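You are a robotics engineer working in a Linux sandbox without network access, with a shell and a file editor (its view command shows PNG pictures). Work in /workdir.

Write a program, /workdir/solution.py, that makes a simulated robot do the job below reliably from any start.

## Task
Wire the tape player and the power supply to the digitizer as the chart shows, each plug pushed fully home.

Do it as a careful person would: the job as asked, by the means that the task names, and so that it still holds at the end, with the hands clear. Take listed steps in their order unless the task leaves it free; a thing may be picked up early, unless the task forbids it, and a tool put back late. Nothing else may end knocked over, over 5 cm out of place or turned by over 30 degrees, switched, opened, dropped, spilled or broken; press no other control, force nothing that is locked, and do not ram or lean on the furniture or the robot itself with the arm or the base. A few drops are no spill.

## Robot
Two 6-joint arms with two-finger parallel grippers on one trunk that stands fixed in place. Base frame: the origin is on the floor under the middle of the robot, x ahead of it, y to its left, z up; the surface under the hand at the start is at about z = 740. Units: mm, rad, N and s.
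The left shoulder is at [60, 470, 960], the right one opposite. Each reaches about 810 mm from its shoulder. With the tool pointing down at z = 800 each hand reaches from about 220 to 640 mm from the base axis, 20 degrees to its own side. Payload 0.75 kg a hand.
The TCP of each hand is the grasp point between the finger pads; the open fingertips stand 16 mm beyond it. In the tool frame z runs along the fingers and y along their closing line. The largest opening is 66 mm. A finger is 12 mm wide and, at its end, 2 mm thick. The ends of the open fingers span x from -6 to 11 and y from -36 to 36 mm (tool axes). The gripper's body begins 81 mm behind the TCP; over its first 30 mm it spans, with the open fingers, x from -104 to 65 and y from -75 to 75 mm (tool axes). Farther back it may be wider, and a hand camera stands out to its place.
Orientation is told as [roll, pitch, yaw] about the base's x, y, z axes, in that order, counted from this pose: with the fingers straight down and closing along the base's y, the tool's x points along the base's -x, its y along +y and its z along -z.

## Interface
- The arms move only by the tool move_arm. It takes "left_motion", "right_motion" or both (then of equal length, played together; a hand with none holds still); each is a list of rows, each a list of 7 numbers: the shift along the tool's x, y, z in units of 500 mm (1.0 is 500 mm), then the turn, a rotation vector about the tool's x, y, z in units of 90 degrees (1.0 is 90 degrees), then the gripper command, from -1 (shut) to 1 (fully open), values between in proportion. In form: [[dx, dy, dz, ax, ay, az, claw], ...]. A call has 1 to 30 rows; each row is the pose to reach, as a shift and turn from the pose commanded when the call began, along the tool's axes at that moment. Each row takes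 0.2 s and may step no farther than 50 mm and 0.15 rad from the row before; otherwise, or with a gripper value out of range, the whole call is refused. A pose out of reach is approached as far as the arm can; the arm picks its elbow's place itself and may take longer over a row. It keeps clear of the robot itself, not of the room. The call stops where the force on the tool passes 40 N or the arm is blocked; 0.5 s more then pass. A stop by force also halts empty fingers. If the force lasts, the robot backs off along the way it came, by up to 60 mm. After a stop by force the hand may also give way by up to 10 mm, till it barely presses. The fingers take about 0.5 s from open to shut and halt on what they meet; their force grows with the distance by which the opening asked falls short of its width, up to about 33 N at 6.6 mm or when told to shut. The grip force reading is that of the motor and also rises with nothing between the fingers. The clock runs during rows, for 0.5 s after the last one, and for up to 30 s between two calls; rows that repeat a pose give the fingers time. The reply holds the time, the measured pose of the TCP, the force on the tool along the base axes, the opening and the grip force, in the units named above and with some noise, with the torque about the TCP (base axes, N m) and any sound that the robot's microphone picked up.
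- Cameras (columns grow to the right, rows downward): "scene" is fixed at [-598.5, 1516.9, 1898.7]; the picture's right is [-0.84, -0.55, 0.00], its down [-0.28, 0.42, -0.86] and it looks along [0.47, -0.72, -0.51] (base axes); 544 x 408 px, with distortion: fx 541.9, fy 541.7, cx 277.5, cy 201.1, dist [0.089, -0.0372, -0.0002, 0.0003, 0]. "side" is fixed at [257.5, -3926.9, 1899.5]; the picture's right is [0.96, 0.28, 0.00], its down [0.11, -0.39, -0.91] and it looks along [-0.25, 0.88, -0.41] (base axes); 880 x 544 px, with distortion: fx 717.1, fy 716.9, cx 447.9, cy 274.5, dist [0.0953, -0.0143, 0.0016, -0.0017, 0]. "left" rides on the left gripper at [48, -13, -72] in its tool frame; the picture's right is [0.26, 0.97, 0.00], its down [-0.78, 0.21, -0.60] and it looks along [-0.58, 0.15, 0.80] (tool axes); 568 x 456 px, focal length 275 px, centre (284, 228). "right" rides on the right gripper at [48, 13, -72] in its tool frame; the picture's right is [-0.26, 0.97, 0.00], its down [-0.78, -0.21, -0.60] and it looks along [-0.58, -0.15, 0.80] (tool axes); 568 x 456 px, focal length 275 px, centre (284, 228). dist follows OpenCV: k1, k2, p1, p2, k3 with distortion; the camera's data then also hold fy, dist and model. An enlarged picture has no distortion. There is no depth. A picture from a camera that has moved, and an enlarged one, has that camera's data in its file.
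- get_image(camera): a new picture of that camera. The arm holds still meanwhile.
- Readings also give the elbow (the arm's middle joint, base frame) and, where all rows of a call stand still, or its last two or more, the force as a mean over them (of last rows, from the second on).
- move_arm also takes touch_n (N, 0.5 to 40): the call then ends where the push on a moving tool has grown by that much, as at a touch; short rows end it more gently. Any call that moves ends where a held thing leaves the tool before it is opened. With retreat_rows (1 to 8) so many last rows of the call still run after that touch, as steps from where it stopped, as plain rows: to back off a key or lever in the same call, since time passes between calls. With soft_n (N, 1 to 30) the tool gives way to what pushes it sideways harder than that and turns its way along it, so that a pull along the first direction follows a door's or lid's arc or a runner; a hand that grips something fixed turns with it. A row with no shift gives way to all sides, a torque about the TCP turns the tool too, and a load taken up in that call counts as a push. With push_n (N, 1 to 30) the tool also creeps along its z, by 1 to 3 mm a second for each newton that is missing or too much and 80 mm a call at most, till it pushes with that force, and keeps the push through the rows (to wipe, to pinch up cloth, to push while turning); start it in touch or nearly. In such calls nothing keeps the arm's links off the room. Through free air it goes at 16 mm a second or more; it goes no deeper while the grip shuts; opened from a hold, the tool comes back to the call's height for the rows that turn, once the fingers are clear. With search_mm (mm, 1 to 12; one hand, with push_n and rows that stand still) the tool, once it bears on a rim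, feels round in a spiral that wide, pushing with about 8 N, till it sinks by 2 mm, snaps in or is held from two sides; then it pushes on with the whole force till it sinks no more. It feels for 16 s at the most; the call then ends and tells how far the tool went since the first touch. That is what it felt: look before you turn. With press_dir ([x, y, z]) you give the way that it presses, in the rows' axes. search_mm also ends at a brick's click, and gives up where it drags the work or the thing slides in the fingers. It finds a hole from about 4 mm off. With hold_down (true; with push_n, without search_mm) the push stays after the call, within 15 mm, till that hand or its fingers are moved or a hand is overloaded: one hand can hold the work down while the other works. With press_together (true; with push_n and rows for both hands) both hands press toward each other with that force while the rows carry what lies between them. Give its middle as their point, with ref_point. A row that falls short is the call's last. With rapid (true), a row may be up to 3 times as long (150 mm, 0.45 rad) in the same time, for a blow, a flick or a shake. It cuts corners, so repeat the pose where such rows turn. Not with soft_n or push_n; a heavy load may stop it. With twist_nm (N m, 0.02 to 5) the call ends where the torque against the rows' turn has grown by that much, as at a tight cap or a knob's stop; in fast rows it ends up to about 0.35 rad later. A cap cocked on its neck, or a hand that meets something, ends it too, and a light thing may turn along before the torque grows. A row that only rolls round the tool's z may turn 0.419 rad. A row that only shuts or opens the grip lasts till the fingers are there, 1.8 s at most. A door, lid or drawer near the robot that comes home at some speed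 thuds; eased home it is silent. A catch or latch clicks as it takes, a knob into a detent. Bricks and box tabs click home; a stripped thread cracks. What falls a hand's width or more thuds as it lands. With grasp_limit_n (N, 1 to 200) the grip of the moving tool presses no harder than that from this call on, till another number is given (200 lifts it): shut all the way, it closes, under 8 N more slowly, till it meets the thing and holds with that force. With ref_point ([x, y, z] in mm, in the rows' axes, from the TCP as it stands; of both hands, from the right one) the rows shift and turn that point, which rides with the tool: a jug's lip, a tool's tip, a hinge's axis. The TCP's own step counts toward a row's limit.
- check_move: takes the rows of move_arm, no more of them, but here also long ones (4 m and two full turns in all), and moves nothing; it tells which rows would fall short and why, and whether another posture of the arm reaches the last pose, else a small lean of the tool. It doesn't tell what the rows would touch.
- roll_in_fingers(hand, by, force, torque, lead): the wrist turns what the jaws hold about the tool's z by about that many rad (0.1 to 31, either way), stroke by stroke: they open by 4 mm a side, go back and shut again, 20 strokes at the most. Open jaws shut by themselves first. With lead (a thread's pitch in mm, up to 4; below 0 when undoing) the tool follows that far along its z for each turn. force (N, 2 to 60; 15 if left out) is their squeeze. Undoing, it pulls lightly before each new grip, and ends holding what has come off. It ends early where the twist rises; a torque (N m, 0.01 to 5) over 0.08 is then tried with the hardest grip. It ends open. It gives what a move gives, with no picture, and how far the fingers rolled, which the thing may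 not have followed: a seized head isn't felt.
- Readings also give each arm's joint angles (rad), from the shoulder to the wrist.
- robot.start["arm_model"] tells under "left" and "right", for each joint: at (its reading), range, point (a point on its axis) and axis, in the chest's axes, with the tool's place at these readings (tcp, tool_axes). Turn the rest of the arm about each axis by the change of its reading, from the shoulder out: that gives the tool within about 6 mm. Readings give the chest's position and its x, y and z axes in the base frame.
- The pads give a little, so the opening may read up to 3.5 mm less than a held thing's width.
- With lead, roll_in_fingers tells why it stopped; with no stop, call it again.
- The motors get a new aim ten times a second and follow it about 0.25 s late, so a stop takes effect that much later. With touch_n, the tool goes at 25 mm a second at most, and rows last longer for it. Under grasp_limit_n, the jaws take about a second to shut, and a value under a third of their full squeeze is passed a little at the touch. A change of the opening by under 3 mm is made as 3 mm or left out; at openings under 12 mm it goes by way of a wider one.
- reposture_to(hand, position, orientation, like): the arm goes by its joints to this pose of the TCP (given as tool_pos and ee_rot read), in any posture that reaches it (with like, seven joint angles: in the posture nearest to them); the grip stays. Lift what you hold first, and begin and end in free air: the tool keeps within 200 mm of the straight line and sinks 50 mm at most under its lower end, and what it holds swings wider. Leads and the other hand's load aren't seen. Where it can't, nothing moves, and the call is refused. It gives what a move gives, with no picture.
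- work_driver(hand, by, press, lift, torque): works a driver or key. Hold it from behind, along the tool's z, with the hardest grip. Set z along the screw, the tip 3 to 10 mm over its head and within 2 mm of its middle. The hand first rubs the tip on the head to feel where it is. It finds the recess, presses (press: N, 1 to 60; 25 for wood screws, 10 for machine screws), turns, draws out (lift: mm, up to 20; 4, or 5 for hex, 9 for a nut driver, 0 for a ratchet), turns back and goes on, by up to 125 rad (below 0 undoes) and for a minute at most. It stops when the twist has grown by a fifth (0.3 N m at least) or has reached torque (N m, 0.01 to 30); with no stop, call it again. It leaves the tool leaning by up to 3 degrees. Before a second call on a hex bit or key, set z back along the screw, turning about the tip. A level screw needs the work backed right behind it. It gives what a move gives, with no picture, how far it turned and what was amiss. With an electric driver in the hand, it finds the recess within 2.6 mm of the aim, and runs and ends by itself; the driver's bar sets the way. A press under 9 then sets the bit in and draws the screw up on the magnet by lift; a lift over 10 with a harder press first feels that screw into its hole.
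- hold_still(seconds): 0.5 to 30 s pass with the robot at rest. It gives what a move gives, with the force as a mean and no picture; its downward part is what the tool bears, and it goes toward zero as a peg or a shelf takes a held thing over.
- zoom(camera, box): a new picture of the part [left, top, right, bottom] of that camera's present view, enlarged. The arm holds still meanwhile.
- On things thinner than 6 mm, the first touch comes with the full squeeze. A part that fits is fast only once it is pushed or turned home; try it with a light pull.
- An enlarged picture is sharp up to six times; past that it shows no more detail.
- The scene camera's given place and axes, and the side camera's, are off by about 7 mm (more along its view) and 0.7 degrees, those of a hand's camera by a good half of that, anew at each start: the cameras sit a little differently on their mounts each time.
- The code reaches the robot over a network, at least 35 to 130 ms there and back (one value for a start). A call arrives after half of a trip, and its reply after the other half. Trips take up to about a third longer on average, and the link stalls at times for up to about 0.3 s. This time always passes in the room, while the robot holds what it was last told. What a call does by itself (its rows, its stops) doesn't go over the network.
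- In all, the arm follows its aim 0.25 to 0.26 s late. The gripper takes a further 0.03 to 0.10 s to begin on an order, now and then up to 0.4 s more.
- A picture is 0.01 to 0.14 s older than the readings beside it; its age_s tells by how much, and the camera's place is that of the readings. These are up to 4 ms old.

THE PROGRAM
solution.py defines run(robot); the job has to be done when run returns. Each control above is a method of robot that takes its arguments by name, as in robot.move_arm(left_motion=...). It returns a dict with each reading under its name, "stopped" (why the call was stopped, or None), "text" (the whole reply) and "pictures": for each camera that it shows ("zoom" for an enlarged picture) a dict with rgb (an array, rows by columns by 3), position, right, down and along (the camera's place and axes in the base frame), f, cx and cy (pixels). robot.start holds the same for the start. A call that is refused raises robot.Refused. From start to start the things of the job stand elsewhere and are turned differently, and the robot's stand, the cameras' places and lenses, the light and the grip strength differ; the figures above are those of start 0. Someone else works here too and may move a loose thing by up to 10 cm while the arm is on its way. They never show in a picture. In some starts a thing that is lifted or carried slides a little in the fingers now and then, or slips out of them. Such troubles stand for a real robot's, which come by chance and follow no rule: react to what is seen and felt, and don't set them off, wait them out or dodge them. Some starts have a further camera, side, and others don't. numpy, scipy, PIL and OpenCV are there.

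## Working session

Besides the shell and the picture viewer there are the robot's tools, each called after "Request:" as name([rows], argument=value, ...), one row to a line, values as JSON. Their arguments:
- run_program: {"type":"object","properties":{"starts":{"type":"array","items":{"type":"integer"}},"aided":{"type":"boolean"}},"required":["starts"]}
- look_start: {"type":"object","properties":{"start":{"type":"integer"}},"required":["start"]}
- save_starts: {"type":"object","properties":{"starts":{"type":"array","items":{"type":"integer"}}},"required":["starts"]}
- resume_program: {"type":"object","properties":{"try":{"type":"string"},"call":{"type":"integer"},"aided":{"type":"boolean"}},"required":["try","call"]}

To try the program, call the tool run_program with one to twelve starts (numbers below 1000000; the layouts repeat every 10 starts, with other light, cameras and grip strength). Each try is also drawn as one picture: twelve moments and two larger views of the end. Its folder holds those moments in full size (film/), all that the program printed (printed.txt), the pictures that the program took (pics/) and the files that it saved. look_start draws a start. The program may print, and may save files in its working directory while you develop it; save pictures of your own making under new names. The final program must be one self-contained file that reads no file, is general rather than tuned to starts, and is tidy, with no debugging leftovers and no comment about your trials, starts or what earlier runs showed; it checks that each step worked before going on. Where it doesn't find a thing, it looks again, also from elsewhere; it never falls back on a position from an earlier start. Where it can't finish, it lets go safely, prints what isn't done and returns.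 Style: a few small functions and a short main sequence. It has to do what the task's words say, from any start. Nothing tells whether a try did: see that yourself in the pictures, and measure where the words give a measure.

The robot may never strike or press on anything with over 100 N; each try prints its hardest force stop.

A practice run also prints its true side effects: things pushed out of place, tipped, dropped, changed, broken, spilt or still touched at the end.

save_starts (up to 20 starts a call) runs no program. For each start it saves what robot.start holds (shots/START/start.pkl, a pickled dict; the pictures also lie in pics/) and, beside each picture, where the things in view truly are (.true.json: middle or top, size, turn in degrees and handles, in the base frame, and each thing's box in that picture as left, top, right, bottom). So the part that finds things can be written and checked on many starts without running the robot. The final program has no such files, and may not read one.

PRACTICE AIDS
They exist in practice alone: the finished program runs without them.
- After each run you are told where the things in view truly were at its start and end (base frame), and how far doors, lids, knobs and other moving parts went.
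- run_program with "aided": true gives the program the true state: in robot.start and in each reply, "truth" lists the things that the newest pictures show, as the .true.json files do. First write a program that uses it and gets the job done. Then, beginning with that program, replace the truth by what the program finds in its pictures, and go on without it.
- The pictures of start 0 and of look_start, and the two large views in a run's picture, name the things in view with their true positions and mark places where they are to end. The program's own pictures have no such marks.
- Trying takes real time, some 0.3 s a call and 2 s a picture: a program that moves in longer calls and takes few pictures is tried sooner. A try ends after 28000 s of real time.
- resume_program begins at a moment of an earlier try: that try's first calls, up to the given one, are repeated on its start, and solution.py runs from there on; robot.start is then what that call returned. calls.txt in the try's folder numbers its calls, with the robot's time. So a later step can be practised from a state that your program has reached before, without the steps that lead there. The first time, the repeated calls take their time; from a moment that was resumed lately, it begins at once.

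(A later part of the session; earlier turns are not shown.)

```bash
cd /workdir && ls && cat src/a_base.py
```

```text
__pycache__
dev
pics
runs
shots
solution.py
src
start0
tmp
"""Wire the tape player and the power supply to the digitizer as the chart shows.

The arms first calibrate their joints and cameras on the boxes. Each plug is then found,
gripped, measured in the fingers, lined up with its jack by eye, pushed home and checked.
Lengths are in mm, angles in rad, and poses are 4 x 4 matrices in the base frame.
"""
import itertools

import cv2
import numpy as np
from scipy.spatial.transform import Rotation

DEG = np.pi / 180
UP = np.array([0., 0., 1.])


class Trouble(Exception):
    """A step did not work and has to be done over."""


# ---------------------------------------------------------------- poses

def pose(position=(0, 0, 0), turn=(0, 0, 0)):
    """The pose with this position and rotation vector."""
    T = np.eye(4)
    T[:3, :3], T[:3, 3] = cv2.Rodrigues(np.array(turn, float))[0], position
    return T


def pose_of_axes(position, axes):
    return pose(position, Rotation.from_matrix(np.transpose(axes)).as_rotvec())


def inv(T):
    return np.linalg.inv(T)


def carry(T, points):
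    return points @ T[:3, :3].T + T[:3, 3]


def twist(T):
    """Position and rotation vector of a pose, as six numbers."""
    return np.r_[T[:3, 3], Rotation.from_matrix(T[:3, :3]).as_rotvec()]


def moved(T, step):
    """The pose after a shift and turn along its own axes."""
    return T @ pose(step[:3], step[3:])


def adjoint(T):
    """Maps small steps along the axes of T to the frame that T is given in."""
    R = T[:3, :3]
    return np.block([[R, np.cross(T[:3, 3], R.T).T], [0 * R, R]])


def level(position, yaw):
    """An upright frame whose x axis has this heading."""
    return pose(position, UP * yaw)


def heading(v):
    return np.arctan2(v[1], v[0])


def wrap(angle):
    return (angle + np.pi) % (2 * np.pi) - np.pi


def unit(v):
    return v / np.maximum(np.linalg.norm(v, axis=-1, keepdims=True), 1e-9)


def hand(position, yaw, pitch=0., roll=0.):
    """A tool pose: fingers down, leaning by pitch toward the heading yaw."""
    return level(position, yaw) @ pose(turn=(roll, 0, 0)) @ pose(turn=(0, np.pi - pitch, 0))


def raised(T, dz):
    return pose(UP * dz) @ T


def spread(mm, degrees):
    """Standard deviations for the six numbers of a twist."""
    return np.r_[np.ones(3) * mm, np.ones(3) * degrees * DEG]


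# ---------------------------------------------------------------- arms

JOINTS = [0, 1, 3, 4, 5, 6]
CAMERA_LAG_ROWS = 2
OPENING = 66.


class Arm:
    """One arm with its calibration: true joint angle = reading + offset."""

    def __init__(self, robot, side):
        start, model = robot.start, robot.start["arm_model"][side]
        chest = np.array(start["chest position"])
        self.robot, self.side, self.reply = robot, side, start
        self.home = np.array(model["at"])[JOINTS]
        self.limits = np.array(model["range"])[JOINTS]
        self.points = np.array(model["point"])[JOINTS] + chest
        self.axes = unit(np.array(model["axis"])[JOINTS])
        self.home_tool = pose_of_axes(model["tcp"] + chest, model["tool_axes"])
        self.shoulder = self.points[1]
        self.offset = np.zeros(6)
        self.sent = self.tool_reading()
        self.given_mount = inv(self.sent) @ camera_reading(start["pictures"][side])
        self.mount = self.given_mount
        self.opening = OPENING

    def chain(self, q):
        """Tool pose, a point on each joint's axis, and the Jacobian in the tool's axes."""
        T, points, axes = np.eye(4), [], []
        for point, axis, angle in zip(self.points, self.axes, q - self.home):
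            points.append(carry(T, point))
            axes.append(T[:3, :3] @ axis)
            joint = pose(turn=axis * angle)
            joint[:3, 3] = point - joint[:3, :3] @ point
            T = T @ joint
        T = T @ self.home_tool
        points, axes, R = np.array(points), np.array(axes), T[:3, :3]
        return T, points, np.hstack([np.cross(axes, T[:3, 3] - points) @ R, axes @ R]).T

    def tool_at(self, q):
        return self.chain(q)[0]

    def solve(self, target, q=None):
        """Joint angles for a tool pose, with the elbow up; None if it is out of reach."""
        if q is None:
            azimuth = heading(target[:3, 3] - 200 * target[:3, 2] - self.shoulder)
            here = heading(self.home_tool[:3, 3] - self.shoulder)
            roll = wrap(heading(np.cross(target[:3, 1], UP)) - azimuth)
            q = np.array([self.home[0] + self.axes[0, 2] * wrap(azimuth - here), .4, 1.5, 0, 1.1,
                          roll * np.sign(self.axes[5, 2])])
        scale = np.array([1, 1, 1, 200, 200, 200])
        for _ in range(40):
            T, _, J = self.chain(q)
            error, J = twist(inv(T) @ target) * scale, J * scale[:, None]
            if np.abs(error).max() < .01:
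                return q
            step = np.linalg.solve(J.T @ J + 4 * np.eye(6), J.T @ error)
            q = q + step * min(1, .4 / np.abs(step).max())
        return None

    def read(self, name):
        return np.array(self.reply[f"{self.side}_{name}"])

    def tool_reading(self):
        turn = Rotation.from_euler("xyz", self.read("ee_rot")).as_rotvec()
        return pose(self.read("tool_pos"), turn) @ pose(turn=(0, np.pi, 0))

    def joint_readings(self):
        """The joint readings, freed of their rounding by the finer reading of the tool."""
        rounded = self.read("joint angles")[JOINTS]
        T, _, J = self.chain(rounded)
        J = J / spread(.1, .05)[:, None]
        error = twist(inv(T) @ self.tool_reading()) / spread(.1, .05)
        return rounded + np.linalg.solve(J.T @ J + np.eye(6) / .0005 ** 2, J.T @ error)

    def joints(self):
        return self.joint_readings() + self.offset

    def tool(self):
        return self.tool_at(self.joints())

    def rows(self, targets):
        claw = 2 * self.opening / OPENING - 1
        units = np.r_[[500] * 3, [np.pi / 2] * 3]
        return [np.r_[twist(inv(self.sent) @ T) / units, claw].tolist() for T in targets]

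    def send(self, targets, **options):
        """Command these poses, given as the readings tell them. False if the arm fell short."""
        for i in range(0, len(targets), 30):
            part = targets[i:i + 30]
            self.reply = self.robot.move_arm(**{f"{self.side}_motion": self.rows(part)}, **options)
            if self.reply["stopped"] or "out of reach" in self.reply["text"]:
                self.sent = self.tool_reading()
                return False
            self.sent = part[-1]
        return True

    def line(self, start, end, stride):
        """Poses along a straight line, turned the way round that the wrist allows."""
        def yaw(T):
            azimuth = heading(T[:3, 3] - 200 * T[:3, 2] - self.shoulder)
            return azimuth + wrap(heading(np.cross(T[:3, 1], UP)) - azimuth)
        swing, shift = yaw(end) - yaw(start), end[:3, 3] - start[:3, 3]
        lean = twist(inv(pose(turn=UP * swing) @ start) @ end)[3:]
        n = int(1 + max(np.linalg.norm(shift) / stride, (abs(swing) + np.linalg.norm(lean)) / .14))
        first = pose(-start[:3, 3]) @ start
        return [level(start[:3, 3] + t * shift, t * swing) @ first @ pose(turn=t * lean)
                for t in np.arange(1, n + 1) / n]

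    def go(self, *targets, stride=40., settle=CAMERA_LAG_ROWS, **options):
        """Move in straight lines through these tool poses."""
        path = [self.sent]
        for target in targets:
            q = self.solve(target)
            if q is None:
                raise Trouble(f"the {self.side} arm can't reach")
            path += self.line(path[-1], self.tool_at(q - self.offset), stride)
        return self.send(path[1:] + path[-1:] * settle, **options)

    def look(self, box=None):
        """A picture from the hand's camera, enlarged if a box is given."""
        if box is None:
            picture = self.robot.get_image(camera=self.side)["pictures"][self.side]
        else:
            picture = self.robot.zoom(camera=self.side, box=[int(v) for v in box])["pictures"]["zoom"]
        return View(self, picture)


def camera_reading(picture):
    return pose_of_axes(picture["position"], [picture[k] for k in ("right", "down", "along")])
```

```bash
cd /workdir && cat src/b_vision.py src/c_boxes.py
```

```text
# ---------------------------------------------------------------- pictures

# One finger as convex pieces: x, y outward from its pad, z, in the tool frame.
FINGER = [[(x * half, y, z) for x in (-1, 1) for half, thick, z in piece for y in (0, thick)]
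          for piece in ([(4, 3, 16), (19, 17, -30)], [(19, 17, -30), (24, 34, -45), (24, 34, -62)])]


class View:
    """A picture of a hand camera with the joint readings at which it was taken."""

    def __init__(self, arm, picture):
        self.arm, self.rgb, self.f = arm, picture["rgb"], picture["f"]
        self.centre = np.array([picture["cx"], picture["cy"]]) - .5
        self.size = np.array(self.rgb.shape[1::-1])
        self.width = float(arm.read("grip_width"))
        self.q = arm.joint_readings()
        q = arm.solve(camera_reading(picture) @ inv(arm.given_mount), self.q)
        if q is not None and np.abs(q - self.q).max() > .004:
            self.q = q
        lab = cv2.cvtColor(self.rgb.astype(np.float32) / 255, cv2.COLOR_RGB2Lab)
        self.lab = cv2.GaussianBlur(lab, (0, 0), .8)
        self.clear = self.finger_free(1.5)

    def tool(self):
        return self.arm.tool_at(self.q + self.arm.offset)

    def camera(self):
        return self.tool() @ self.arm.mount

    def pixels(self, points):
        """Pixels of points that are given in the camera's frame."""
        return self.centre + self.f * points[..., :2] / np.maximum(points[..., 2:], 1.)

    def project(self, points):
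        return self.pixels(carry(inv(self.camera()), points))

    def on_level(self, pixels, z):
        """Where the rays through these pixels meet the height z."""
        camera = self.camera()
        rays = np.insert((pixels - self.centre) / self.f, 2, 1, axis=-1) @ camera[:3, :3].T
        return camera[:3, 3] + rays * (camera[2, 3] - z) / np.maximum(-rays[..., 2:], 1e-3)

    def cover(self, solids):
        """Mask of what these convex solids, given in the camera's frame, hide."""
        mask = np.zeros(self.rgb.shape[:2], np.uint8)
        for points in solids:
            hull = cv2.convexHull(np.clip(self.pixels(points), -2e4, 2e4).astype(np.int32))
            cv2.fillConvexPoly(mask, hull, 1)
        return mask

    def finger_free(self, margin):
        fingers = [carry(inv(self.arm.mount), (np.array(piece) + (0, self.width / 2, 0)) * (1, side, 1))
                   for piece in FINGER for side in (-1, 1)]
        distance = cv2.distanceTransform(1 - self.cover(fingers), cv2.DIST_L2, 3)
        return (distance > margin * self.f / 90).astype(np.uint8)


def sample(image, pixels, how=cv2.INTER_LINEAR):
    """Values of an image at these pixels; zero outside of it."""
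    grid = pixels.reshape(len(pixels), -1, 2).astype(np.float32)
    return cv2.remap(image, grid, None, how).reshape(pixels.shape[:-1] + image.shape[2:])


def find_edges(view, pixels, normals, reach):
    """For each pixel, how far along its normal the best edge lies, and how steep that is."""
    steps = np.arange(-np.ceil(reach) - 1, np.ceil(reach) + 1.1, .5)
    beside = np.array([-1.2, 0, 1.2])[:, None] * (normals[:, None, ::-1] * (1, -1))
    grid = (pixels[:, None] + steps[:, None] * normals[:, None])[:, :, None] + beside[:, None]
    profile = sample(view.lab, np.clip(grid, 0, view.size - 1)).mean(axis=2)
    slope = np.linalg.norm(profile[:, 2:] - profile[:, :-2], axis=2)
    peak = (slope[:, 1:-1] >= slope[:, :-2]) & (slope[:, 1:-1] >= slope[:, 2:])
    k = np.argmax(np.sqrt(slope[:, 1:-1]) * peak * np.exp(-(steps[2:-2] / reach) ** 2), axis=1)
    left, top, right = (slope[np.arange(len(k)), k + i] for i in range(3))
    fine = np.clip(.25 * (right - left) / np.maximum(2 * top - left - right, 1e-6), -.25, .25)
    return steps[k + 2] + fine, top * peak.any(axis=1)


class Fit:
    """The pose of a thing in a view, from the edges of its outline.

    outline(eye) gives the edge points that show from there, with their directions and how
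    true each is (mm). The pose stays near the guess by the standard deviations in play.
    """

    def __init__(self, view, outline, guess, play, reach, clear=None):
        clear = view.clear if clear is None else clear
        first = inv(view.camera()) @ guess
        self.view, self.relative = view, first
        self.info, self.count, self.quality = np.zeros((6, 6)), 0, 0.
        blur = max(1., view.f / 500)
        for width in np.geomspace(max(reach, 2 * blur), 2 * blur, 7).tolist() + [2 * blur] * 2:
            points, tangents, slack = outline(inv(self.relative)[:3, 3])
            seen = carry(self.relative, points)
            keep = (seen[:, 2] > 30) & (np.abs(view.pixels(seen) - view.size / 2) < view.size / 2 - 4).all(axis=1)
            if keep.sum() > 5:
                keep &= sample(clear, view.pixels(seen), cv2.INTER_NEAREST) > 0
            if keep.sum() <= 5:
                self.info, self.count, self.quality = np.zeros((6, 6)), 0, 0.
                return
            points, tangents, slack, seen = points[keep], tangents[keep], slack[keep], seen[keep]
            pixels, scale = view.pixels(seen), view.f / seen[:, 2]
            along = unit(view.pixels(carry(self.relative, points + .1 * tangents)) - pixels)
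            normals = along[:, ::-1] * (1, -1)
            offset, steep = find_edges(view, pixels, normals, width)
            push = np.c_[normals, -(normals * seen[:, :2]).sum(axis=1) / seen[:, 2]] * scale[:, None]
            push = push @ self.relative[:3, :3]
            J = np.hstack([push, np.cross(points, push)])
            noise = np.hypot(.4 * blur, slack * scale)
            step, tolerance = np.zeros(6), np.maximum(noise, width / 4)
            pull = twist(inv(self.relative) @ first) / play ** 2
            for _ in range(4):
                miss = (offset - J @ step) / tolerance
                weight = np.clip(steep - 1, 0, 3) / 3 / (1 + miss ** 2) ** 2 / noise ** 2
                self.info = J.T @ (J * weight[:, None])
                step = np.linalg.solve(self.info + np.diag(play ** -2.), J.T @ (weight * offset) + pull)
            self.relative = moved(self.relative, step)
            self.good = (np.abs(offset - J @ step) < 1.6 * noise) & (steep > 1.5)
            self.points, self.count, self.quality = points, int(self.good.sum()), self.good.mean()

    def pose(self):
        return self.view.camera() @ self.relative

    def whitener(self, floor):
        """W such that W @ twist is the error in standard deviations, with at least this floor."""
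        info = self.info - self.info @ np.linalg.solve(self.info + np.diag(floor ** -2.), self.info)
        values, vectors = np.linalg.eigh(info * np.outer(floor, floor))
        return np.sqrt(np.maximum(values, 0))[:, None] * vectors.T / floor


def tints(rgb):
    """How red, yellow and blue each pixel is, whatever its brightness."""
    r, g, b = np.moveaxis(rgb.astype(np.float32), -1, 0)
    total = r + g + b + 30
    return {"red": (r - np.maximum(g, b)) / total, "yellow": (np.minimum(r, g) - b) / total,
            "blue": (b - r) / total}


# ---------------------------------------------------------------- the boxes

JACK_HEIGHT, JACK_RADIUS, FEET = 45., 9.3, 6.


def segment(a, b, normals, slack, spacing=6.):
    """Rows of point, direction, the normals of the faces on both sides, and slack."""
    a, b = np.array(a, float), np.array(b, float)
    n = max(2, int(np.linalg.norm(b - a) / spacing))
    return [np.r_[a + (b - a) * (i + .5) / n, unit(b - a), normals[0], normals[1], slack] for i in range(n)]


class Box:
    """A device. Its frame lies on the table under the middle of its front, x pointing into it."""

    def __init__(self, name, size, jacks, panel=None):
        self.name, self.jacks, self.frame = name, jacks, None
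        self.width, self.depth, self.height = size
        front, top, left = (-1, 0, 0), (0, 0, 1), (0, 1, 0)
        x0, x1, y, z = .5, self.depth - .5, self.width / 2 - .5, self.height - .5
        rows = segment((x0, -y, z), (x0, y, z), (front, top), .7)
        rows += segment((x1, -y, z), (x1, y, z), (top, top), .7)
        rows += segment((x0, -y, FEET), (x0, y, FEET), (front, front), 1.5, 12)
        for s in (-1, 1):
            side = np.multiply(left, s)
            rows += segment((x0, s * y, z), (x1, s * y, z), (side, top), .7)
            rows += segment((x0, s * y, FEET), (x0, s * y, z), (side, front), .7)
        if panel:
            normal, corners = panel
            for a, b in zip(corners, np.roll(corners, 1, axis=0)):
                rows += segment(a + .08 * (b - a), b - .08 * (b - a), (normal, normal), .2, 5)
        for y, a in itertools.product(jacks.values(), np.arange(28) * np.pi / 14):
            rim = (0, y + JACK_RADIUS * np.cos(a), JACK_HEIGHT + JACK_RADIUS * np.sin(a))
            rows.append(np.r_[rim, 0, -np.sin(a), np.cos(a), front, front, .1])
        self.edges = np.array(rows)

    def outline(self, eye):
        rays = unit(eye - self.edges[:, :3])
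        facing = np.maximum((rays * self.edges[:, 6:9]).sum(axis=1), (rays * self.edges[:, 9:12]).sum(axis=1))
        edges = self.edges[facing > .15]
        return edges[:, :3], edges[:, 3:6], edges[:, 12]

    def jack(self, colour):
        return self.frame @ pose((0, self.jacks[colour], JACK_HEIGHT))

    def corners(self):
        half = self.width / 2
        return carry(self.frame, np.array(list(itertools.product((0, self.depth), (-half, half), (0, self.height)))))

    def distance(self, points):
        """How far these points are outside the box."""
        half = np.array([self.depth, self.width, self.height]) / 2
        beyond = np.abs(carry(inv(self.frame), points) - half * (1, 0, 1)) - half
        return np.linalg.norm(np.maximum(beyond, 0), axis=-1) + np.minimum(beyond.max(axis=-1), 0)


def make_boxes():
    label = np.array([(0, y, z) for y, z in ((50, 25), (151, 25), (151, 65), (50, 65))])
    display = np.array([(x, y, 75) for x, y in ((74, -48), (126.5, -48), (126.5, 48), (74, 48))])
    return (Box("tape player", (360, 250, 90), {"red": -30, "white": -75, "yellow": -120}, ((-1, 0, 0), label)),
            Box("digitizer", (240, 140, 75), {"yellow": 75, "white": 30, "red": -15, "black": -80}, (UP, display)),
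            Box("power supply", (110, 140, 75), {"black": 0}))


def find_discs(view, colour, z):
    """Places of the round patches of this colour that have the size of a jack."""
    mask = (cv2.GaussianBlur(tints(view.rgb)[colour], (0, 0), .7) > .17).astype(np.uint8)
    for contour in cv2.findContours(mask, cv2.RETR_EXTERNAL, cv2.CHAIN_APPROX_NONE)[0]:
        if len(contour) < 14:
            continue
        centre, axes, _ = cv2.fitEllipse(contour)
        place = view.on_level(np.array(centre), z)
        expected = 2 * JACK_RADIUS * view.f / carry(inv(view.camera()), place)[2]
        if .55 < max(axes) / expected < 1.6 and cv2.contourArea(contour) > .7 * axes[0] * axes[1]:
            yield place


def spot_by_jacks(view, boxes, table):
    """Fits of the boxes whose red and yellow jacks show in a view; needs no calibration."""
    fits, eye = {}, view.camera()[:3, 3]
    reds, yellows = (list(find_discs(view, colour, table + JACK_HEIGHT)) for colour in ("red", "yellow"))
    for red, yellow, box in itertools.product(reds, yellows, boxes):
        span = box.jacks["red"] - box.jacks["yellow"]
        scale = abs(span) / np.linalg.norm(red - yellow)
        middle, yaw = eye + scale * ((red + yellow) / 2 - eye), heading((red - yellow) / span) - np.pi / 2
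        if not .8 < scale < 1.25 or np.cos(yaw - heading(middle - eye)) < .3:
            continue
        to_frame = pose((0, -box.jacks["white"], -JACK_HEIGHT))
        tilt = np.cross((red - yellow) / span, np.cross(middle - eye, (red - yellow) / span))
        for swing in np.array([0, -4, 4, -8, 8]) * DEG:
            axis = unit(np.cross(middle - eye, red - yellow))
            guess = pose(middle, axis * swing) @ level((0, 0, 0), yaw) @ to_frame
            fit = Fit(view, box.outline, guess, spread(15, 5), view.f / 35)
            if fit.quality > .55 and fit.count > max(70, fits[box].count if box in fits else 0):
                fits[box] = fit
    return fits


def calibrate(arms, sightings, table):
    """Adjust joint offsets, camera mounts, box frames and the table's height to all sightings."""
    boxes = list({box: 0 for box, _ in sightings})
    arm_play = np.r_[np.array([1, 1, 1, 1.5, 1.5, 2]) * DEG, spread(2.5, .3)]
    prior = np.r_[np.tile(arm_play ** -2, 2), 1e-2, np.tile([1e-5, 1e-5, 1e-1], len(boxes))]
    whiteners = [fit.whitener(spread(.4, .1)) for _, fit in sightings]
    for tolerance in (1e3, 100, 30, 10, 5, 3, 3, 3, 3):
        state = [np.r_[arm.offset, twist(inv(arm.given_mount) @ arm.mount)] for arm in arms]
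        H, g = np.diag(prior), -prior * np.r_[np.ravel(state), table - TABLE, np.zeros(3 * len(boxes))]
        misses = []
        for (box, fit), W in zip(sightings, whiteners):
            arm, J = fit.view.arm, np.zeros((6, len(prior)))
            a, b = 12 * arms.index(arm), 25 + 3 * boxes.index(box)
            J[:, a:a + 6] = adjoint(inv(arm.mount @ fit.relative)) @ arm.chain(fit.view.q + arm.offset)[2]
            J[:, a + 6:a + 12] = adjoint(inv(fit.relative))
            J[2, 24] = J[0, b] = J[1, b + 1] = J[5, b + 2] = -1
            error, J = W @ twist(inv(fit.pose()) @ box.frame), W @ J
            weight = 1 / (1 + error @ error / tolerance ** 2)
            H, g = H + weight * J.T @ J, g + weight * J.T @ error
            misses.append(np.linalg.norm(error))
        step = np.linalg.solve(H, g)
        table += step[24]
        for arm, part in zip(arms, step[:24].reshape(2, 12)):
            arm.offset, arm.mount = arm.offset + part[:6], moved(arm.mount, part[6:])
        for box, (x, y, yaw) in zip(boxes, step[25:].reshape(-1, 3)):
            box.frame = box.frame @ level((x, y, table - box.frame[2, 3]), yaw)
    return table, np.array(misses), np.linalg.inv(H)


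def upright(T, z):
    return level((T[0, 3], T[1, 3], z), heading(T[:3, 0]))


TABLE = 740.
```

```bash
cd /workdir && cat src/f_cell.py dev/x1.py dev/hook.py dev/off.py dev/build.sh dev/mont.py
```

```text
# ---------------------------------------------------------------- the work place

# Balls round the gripper's body and camera: x, y, z in the tool frame, radius.
HAND_BALLS = np.array([(0, -55, -97, 28), (0, 0, -97, 30), (0, 55, -97, 28), (-72, 0, -112, 36),
                       (52, 0, -76, 20), (0, 0, -150, 40), (0, 0, -50, 28)])
LOWER_VIEW = unit(np.array([0., -.4, 1.]))
LOWER_HALVES = [(0, 0, 284, 228), (284, 0, 568, 228)]


class Cell:
    """The robot and what it knows of the things before it."""

    def __init__(self, robot):
        self.robot, self.table = robot, TABLE
        self.arms = [Arm(robot, "left"), Arm(robot, "right")]
        self.boxes = self.player, self.digitizer, self.supply = make_boxes()

    def balls(self, arm, q):
        T, joints, _ = arm.chain(q)
        links = np.vstack([np.linspace(joints[1], joints[2], 6)[2:], np.linspace(joints[2], joints[4], 7)[1:]])
        return np.vstack([carry(T, HAND_BALLS[:, :3]), links]), np.r_[HAND_BALLS[:, 3], [45] * len(links)]

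    def room(self, arm, q):
        """The least gap between the arm and the table, the boxes, the chart and the robot's plank."""
        points, radii = self.balls(arm, q)
        gaps = [points[:, 2] - self.table, np.hypot(*np.maximum(points[:, [0, 2]] - PLANK_EDGE, 0).T)]
        gaps += [box.distance(points) for box in self.boxes if box.frame is not None]
        x, y, z = carry(inv(self.digitizer.frame), points).T
        gaps.append(np.max([165 + .25 * z - x, z - 300, y - 220], axis=0))
        return (np.min(gaps, axis=0) - radii).min()

    def posture(self, arm, target, gap=5.):
        """Joint angles for a tool pose if it is in easy reach and clear of things, else None."""
        q = arm.solve(target)
        if q is None or q[2] < .45 or q[4] < .25:
            return None
        inside = np.minimum(q - arm.limits[:, 0], arm.limits[:, 1] - q).min() > .08
        return q if inside and self.room(arm, q) > gap else None

    def park(self, arm):
        side = np.sign(arm.shoulder[1])
        rest = hand((250, 400 * side, 1070), 0)
        if np.linalg.norm(arm.tool()[:3, 3] - rest[:3, 3]) > 40:
            self.travel(arm, rest)

    def travel(self, arm, target, **options):
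        """Go to a pose over the tops of the boxes, with the other arm out of the way."""
        here, safe = arm.tool(), self.table + 150
        ups = [raised(T, safe - T[2, 3]) for T in (here, target) if T[2, 3] < safe]
        return arm.go(*[T for T in ups if arm.solve(T) is not None], target, **options)

    def use(self, arm):
        self.park(self.arms[arm is self.arms[0]])
        return arm


PLANK_EDGE = np.array([175., 835.])


def aimed(arm, point, distance, yaw, pitch, roll=0.):
    """The tool pose from which the camera has a point in the part of its view below the fingers."""
    T = hand((0, 0, 0), yaw, pitch, roll)
    return pose(point - carry(T @ arm.mount, distance * LOWER_VIEW)) @ T


def spot_boxes(cell):
    """First, rough frames of the tape player and the digitizer."""
    wanted = [cell.player, cell.digitizer]
    for side, pitch, yaw in itertools.product((1, -1), (28, 12), (-20, -50, 10, 40)):
        arm = cell.use(cell.arms[side < 0])
        cell.travel(arm, hand((290, 70 * side, 1030), yaw * DEG, pitch * DEG))
        for part in LOWER_HALVES + [(142, 60, 426, 288)]:
            for box, fit in spot_by_jacks(arm.look(part), wanted, cell.table).items():
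                box.frame = upright(fit.pose(), cell.table)
        if all(box.frame is not None for box in wanted):
            return
    raise Trouble("the tape player and the digitizer were not both found")


def calibration_poses(cell, arm, count):
    """Poses that look at the jacks in such different postures that they tell most about the arm."""
    rng, options = np.random.default_rng(0), []
    for box in [cell.player, cell.digitizer] * 150:
        middle = box.jack("white")[:3, 3]
        yaw = heading(box.frame[:3, 0]) + rng.uniform(-70, 70) * DEG
        T = aimed(arm, middle, rng.uniform(200, 330), yaw, rng.uniform(0, 55) * DEG, rng.uniform(-35, 35) * DEG)
        faces = -unit(carry(inv(box.jack("white")), (T @ arm.mount)[:3, 3]))[0] > .55
        q = cell.posture(arm, T, 35) if faces and T[2, 3] > cell.table + 130 else None
        if q is not None:
            to_jack = inv(box.jack("white")) @ T
            J = np.hstack([adjoint(to_jack) @ arm.chain(q)[2], adjoint(to_jack @ arm.mount), np.eye(6)[:, [0, 1, 5]]])
            options.append((T, J / spread(.6, .2)[:, None]))
    info, chosen = np.diag(np.r_[[1.5 * DEG] * 6, spread(2.5, .3), 20, 20, .1] ** -2), []
    while options and len(chosen) < count:
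        T, J = options.pop(np.argmax([np.linalg.slogdet(info + J.T @ J)[1] for _, J in options]))
        info += J.T @ J
        chosen.append(T)
    return sorted(chosen, key=lambda T: heading(-T[:3, 0]))


def calibrate_arms(cell):
    wanted, views = [cell.player, cell.digitizer], []
    for arm in cell.arms:
        cell.use(arm)
        for T in calibration_poses(cell, arm, 8):
            cell.travel(arm, T, settle=4)
            views += [arm.look(), arm.look((142, 0, 426, 228))]
    sightings = [item for view in views for item in spot_by_jacks(view, wanted, cell.table).items()]
    cell.table, misses, _ = calibrate(cell.arms, sightings, cell.table)
    fits = [(box, Fit(view, box.outline, box.frame, spread(3, 1), 4)) for view in views for box in wanted]
    sightings = [(box, fit) for box, fit in fits if fit.count > 50 and fit.quality > .6]
    cell.table, misses, cov = calibrate(cell.arms, sightings, cell.table)
    note("calibration", len(sightings), np.median(misses), misses.max(), cell.table, [(a.offset / DEG, twist(inv(a.given_mount) @ a.mount) / spread(1, 1)) for a in cell.arms])
    note([(carry(b.frame, np.array([b.depth / 2, 0, 0])), heading(b.frame[:3, 0]) / DEG) for b in wanted])
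def run(robot):
    cell = Cell(robot)
    for arm in cell.arms: cell.park(arm)
    spot_boxes(cell)
    note([(carry(b.frame, np.array([b.depth / 2, 0, 0])), heading(b.frame[:3, 0]) / DEG) for b in cell.boxes[:2]])
    calibrate_arms(cell)
    row = level(cell.digitizer.frame[:3, 3], heading(cell.digitizer.frame[:3, 0] + cell.player.frame[:3, 0]))
    for y, x in [(-220, -100), (-220, -240), (10, -240), (10, -100), (240, -100), (240, -240), (470, -240), (470, -100)]:
        point = carry(row, np.array([x, y, 0]))
        arms = cell.arms[::-1] if y < 100 else cell.arms
        for arm, (d, pitch, yaw) in itertools.product(arms, itertools.product((300, 340), (12, 25, 0), (0, 30, -30, 60, -60))):
            T = aimed(arm, point, d, heading(row[:3, 0]) + yaw * DEG, pitch * DEG)
            if cell.posture(arm, T, 25) is not None: break
        else:
            note("no view", x, y); continue
        note("station", x, y, arm.side, d, pitch, yaw)
        cell.travel(cell.use(arm), T)
        for part in LOWER_HALVES: arm.look(part)
    for arm in cell.arms:
        cell.travel(cell.use(arm), hand(carry(row, np.array([-170, 100, 130])), heading(row[:3, 0]) + np.pi / 2 * np.sign(arm.shoulder[1]), -10 * DEG))
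        for arm.opening in (66, 40, 13):
            arm.send([arm.sent] * 5); arm.look()
        arm.opening = 66
    cell.travel(arm, hand((330, -200, 1050), 150 * DEG, 10 * DEG)); arm.look()


# ======== development hooks
import pickle as _pickle, traceback as _tb
np.set_printoptions(precision=1, suppress=True, linewidth=220, legacy="1.25")
_LOG = []


def note(*a):
    def f(x):
        if isinstance(x, (float, np.floating)): return round(float(x), 2)
        if isinstance(x, (list, tuple)): return type(x)(f(y) for y in x)
        return x
    print(f"[{len(_LOG) - 1}]", *[str(f(x)).replace("array", "") for x in a])


class _Spy:
    def __init__(self, robot):
        self._r, self.start, self.Refused, self.cell = robot, robot.start, robot.Refused, None
        _LOG.append(("start", {}, robot.start))

    def __getattr__(self, name):
        def call(**k):
            o = getattr(self._r, name)(**k)
            c = _CELLS[-1] if _CELLS else None
            _LOG.append((name, k, o, c and dict(arms=[(a.offset.copy(), a.mount.copy(), a.sent.copy()) for a in c.arms], table=c.table, boxes=[None if b.frame is None else b.frame.copy() for b in c.boxes])))
            return o
        return call


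_CELLS = []
_cell_init = Cell.__init__
def _init(self, robot):
    _cell_init(self, robot); _CELLS.append(self)
Cell.__init__ = _init
_run = run


def run(robot):
    try:
        _run(_Spy(robot))
    finally:
        _pickle.dump(_LOG, open("log.pkl", "wb"))
"offline helpers: load the program and logged views"
import glob,pickle,sys,types,os,time
sys.path.insert(0,'/workdir/dev')
exec('\n'.join(open(f).read() for f in sorted(glob.glob('/workdir/src/*.py'))))
from mont import mont
np.set_printoptions(precision=2,suppress=True,linewidth=200)
def load(D):
    D=D if '/' in D else glob.glob(f'/workdir/runs/{D}_*')[0]
    log=pickle.load(open(D+'/log.pkl','rb')); rob=types.SimpleNamespace(start=log[0][2])
    arms=[Arm(rob,s) for s in ('left','right')]; V=[]
    for i,(n,k,o,*rest) in enumerate(log[1:]):
        if 'left_tool_pos' in o:
            for a in arms: a.reply=o
        if n in('get_image','zoom') and k['camera'] in ('left','right'):
            a=arms[k['camera']=='right']; v=View(a,list(o['pictures'].values())[0]); v.i=i+1; v.truth=o.get('truth'); v.zoom=n=='zoom'; v.tag=rest; V.append(v)
    return log,arms,V
def draw(v,fits=(),mask=True,s=2):
    im=cv2.resize(v.rgb,None,fx=s,fy=s,interpolation=cv2.INTER_CUBIC)
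    if mask: cv2.drawContours(im,cv2.findContours(cv2.resize(v.clear,None,fx=s,fy=s),cv2.RETR_LIST,cv2.CHAIN_APPROX_NONE)[0],-1,(0,255,255),1)
    for f in fits:
        if not f.count: continue
        for p,g in zip(v.pixels(carry(f.relative,f.points)),f.good): cv2.circle(im,tuple(np.round((p+.5)*s*4-2).astype(int)),6,(0,255,0) if g else (255,0,255),-1,cv2.LINE_AA,2)
    return im
#!/bin/bash
# build.sh [experiment file]  -> solution.py with development hooks
cd /workdir; cat src/*.py $1 dev/hook.py > solution.py; python3 -m py_compile solution.py && wc -l solution.py; date
import sys,cv2,numpy as np
def mont(ims,out,cols=3,rot=True,scale=1.0,labels=None):
    a=[]
    for i,f in enumerate(ims):
        x=cv2.imread(f) if isinstance(f,str) else np.ascontiguousarray(f[...,::-1])
        if rot: x=cv2.rotate(x,cv2.ROTATE_180)
        s=min(568/x.shape[1],456/x.shape[0])*scale
        x=cv2.resize(x,None,fx=s,fy=s,interpolation=cv2.INTER_AREA)
        c=np.zeros((int(456*scale)+1,int(568*scale)+1,3),np.uint8); c[:x.shape[0],:x.shape[1]]=x
        t=labels[i] if labels else (f.split('/')[-1][:-4] if isinstance(f,str) else str(i))
        cv2.putText(c,t,(3,14),0,.5,(255,0,255),1); a.append(c)
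    while len(a)%cols: a.append(a[0]*0)
    cv2.imwrite(out,np.vstack([np.hstack(a[i:i+cols]) for i in range(0,len(a),cols)]))
if __name__=='__main__':
    mont(sys.argv[3:],'/workdir/tmp/m0.png',int(sys.argv[1]),scale=float(sys.argv[2]))
```

```bash
cd /workdir && ls runs runs/008_start1 runs/008_start1/pics | head -80; cat dev/fitarm.py | head -120; cat runs/008_start1/printed.txt; cat runs/008_start1/calls.txt | head -150
```

```text
runs:
002_start0
003_start0
004_start0
005_start0
006_start0
007_start0
008_start0
008_start1
008_start2
008_start3
008_start4
008_start5
008_start6
008_start7
008_start8
008_start9

runs/008_start1:
calls.txt
film
film.png
log.pkl
pics
printed.txt
solution.py

runs/008_start1/pics:
000_left.json
000_left.png
000_right.json
000_right.png
000_scene.json
000_scene.png
000_side.json
000_side.png
005_zoom.json
005_zoom.png
006_zoom.json
006_zoom.png
007_zoom.json
007_zoom.png
009_left.json
009_left.png
010_zoom.json
010_zoom.png
013_left.json
013_left.png
014_zoom.json
014_zoom.png
016_left.json
016_left.png
017_zoom.json
017_zoom.png
020_left.json
020_left.png
021_zoom.json
021_zoom.png
023_left.json
023_left.png
024_zoom.json
024_zoom.png
026_left.json
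026_left.png
027_zoom.json
027_zoom.png
030_left.json
030_left.png
031_zoom.json
031_zoom.png
033_left.json
033_left.png
034_zoom.json
034_zoom.png
038_right.json
038_right.png
039_zoom.json
039_zoom.png
041_right.json
041_right.png
import sys; exec(open('/workdir/dev/base0.py').read())
from scipy.optimize import least_squares
np.set_printoptions(precision=2, suppress=True, linewidth=220)
V,X=pickle.load(open(sys.argv[1],'rb'))
K={h:Kin(V[0]['start'],h) for h in ('left','right')}
for v in V:
    h=v['h']; k=K[h]; pm=np.array(v['read'][h+'_tool_pos']); Rm=Ro.from_euler('xyz',v['read'][h+'_ee_rot']).as_matrix()@R0
    v['q']=k.ik(pm,Rm,v['q']); p,R,J=k.fk(v['q']); v['off']=R.T@(v['c']-p); v['Ro']=R.T@v['R']
    com=-100*R[:,2]; Jg=J[2]+np.cross(J[3:].T,com)[:,2]; v['g']=Jg/500
def model(x,v,mode):
    a=x[7:].reshape(2,-1)[int(v['h']=='right')]
    dq=a[:6]/57.3
    if mode>=1: dq=dq+a[12:18]*v['g']/57.3
    if mode>=2: dq=dq+a[18:24]*(v['q']-[.7,.5,1.4,0,1,1])/57.3
    p,R,J=K[v['h']].fk(v['q']+dq)
    c=p+R@(v['off']+a[6:9]); Rc=R@rv(a[9:12]/57.3)@v['Ro']
    if mode>=3: c=c+a[24:27]; G=rv(a[27:30]/57.3); c=G@(c-K[v['h']].pt[1])+K[v['h']].pt[1]; Rc=G@Rc
    G=rv(x[:3]/57.3); o=np.array([400,0,900]); ct=G@(v['ct']-o)*(1+x[6]/100)+o+x[3:6]
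    return np.r_[ct-c,np.degrees(lg(G@v['Rt']@Rc.T))]
for mode in range(4):
    pri=np.r_[[5]*3,[30]*3,3,np.tile(np.r_[[2]*6,[3]*3,[.4]*3,[2]*6,[1]*6,[2]*3,[.3]*3],2)]
    f=lambda x:np.r_[np.concatenate([model(x,v,mode)*[2,2,2,10,10,10] for v in V]),x/pri]
    s=least_squares(f,np.zeros(len(pri)),loss='soft_l1',f_scale=2,max_nfev=15)
    r=np.array([model(s.x,v,mode) for v in V]); print('mode',mode,'rms',r[:50].std(0),r[50:].std(0),'mad',1.48*np.median(np.abs(r[:50]),0)); print(s.x[:7]); print(s.x[7:].reshape(2,-1))
    if mode==1: r1=r
print(r1[-30:])
[6] [(([613.2, 226.6, 740. ]), -1.07), (([ 560.2, -111.4,  740. ]), -4.9)]
[55] calibration 46 2.34 4.75 740.24 [(([ 0.6, -0.1,  0.6, -0.9, -0.9,  1.5]), ([ 1.1,  0.4, -3.7, -0.1, -0.2, -0.2])), (([-0.4,  0.2, -0.2,  1. ,  1. ,  3.5]), ([ 2.1, -0.9, 11.4, -0. , -0.1, -0. ]))]
[55] [(([611.8, 219.6, 740.2]), -0.93), (([ 560.3, -118.8,  740.2]), -4.5)]
[55] station -100 -220 right 300 12 0
[59] station -240 -220 right 300 12 0
[63] station -240 10 right 300 12 0
[67] station -100 10 right 300 12 0
[71] station -100 240 left 300 12 0
[75] station -240 240 left 300 12 0
[78] station -240 470 left 300 12 0
[81] station -100 470 left 300 12 0
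1 2.8 s move_arm
2 5.0 s move_arm
3 7.7 s move_arm
4 7.8 s zoom
5 8.0 s zoom
6 8.2 s zoom
7 12.0 s move_arm
8 12.1 s get_image
9 12.2 s zoom
10 15.3 s move_arm
11 15.3 s get_image
12 15.4 s zoom
13 18.4 s move_arm
14 18.4 s get_image
15 18.5 s zoom
16 21.2 s move_arm
17 21.3 s get_image
18 21.3 s zoom
19 24.5 s move_arm
20 24.6 s get_image
21 24.6 s zoom
22 25.7 s move_arm
23 25.8 s get_image
24 25.8 s zoom
25 26.6 s move_arm
26 26.7 s get_image
27 26.7 s zoom
28 27.5 s move_arm
29 27.6 s get_image
30 27.6 s zoom
31 28.5 s move_arm
32 32.1 s move_arm
33 32.1 s get_image
34 32.2 s zoom
35 34.2 s move_arm
36 34.2 s get_image
37 34.3 s zoom
38 36.2 s move_arm
39 36.2 s get_image
40 36.3 s zoom
41 38.2 s move_arm
42 38.2 s get_image
43 38.3 s zoom
44 41.1 s move_arm
45 41.1 s get_image
46 41.2 s zoom
47 43.5 s move_arm
48 43.5 s get_image
49 43.6 s zoom
50 47.0 s move_arm
51 47.0 s get_image
52 47.1 s zoom
53 49.7 s move_arm
54 49.8 s get_image
55 49.8 s zoom
56 53.4 s move_arm
57 56.7 s move_arm
58 56.8 s zoom
59 56.9 s zoom
60 57.8 s move_arm
61 59.6 s move_arm
62 59.6 s zoom
63 59.7 s zoom
64 60.7 s move_arm
65 62.8 s move_arm
66 62.9 s zoom
67 63.0 s zoom
68 63.9 s move_arm
69 65.7 s move_arm
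70 65.7 s zoom
71 65.8 s zoom
72 68.6 s move_arm
73 69.3 s move_arm
74 69.4 s zoom
75 69.4 s zoom
76 70.2 s move_arm
77 70.3 s zoom
78 70.3 s zoom
79 71.1 s move_arm
80 71.2 s zoom
81 71.2 s zoom
82 72.0 s move_arm
83 72.0 s zoom
84 72.1 s zoom
85 72.9 s move_arm
86 74.4 s move_arm
87 74.5 s get_image
88 76.3 s move_arm
89 76.3 s get_image
90 78.1 s move_arm
91 78.1 s get_image
92 79.4 s move_arm
93 83.2 s move_arm
94 84.8 s move_arm
95 84.8 s get_image
96 86.6 s move_arm
97 86.6 s get_image
98 88.4 s move_arm
99 88.4 s get_image
100 95.0 s move_arm
101 96.8 s move_arm
102 96.8 s get_image
```

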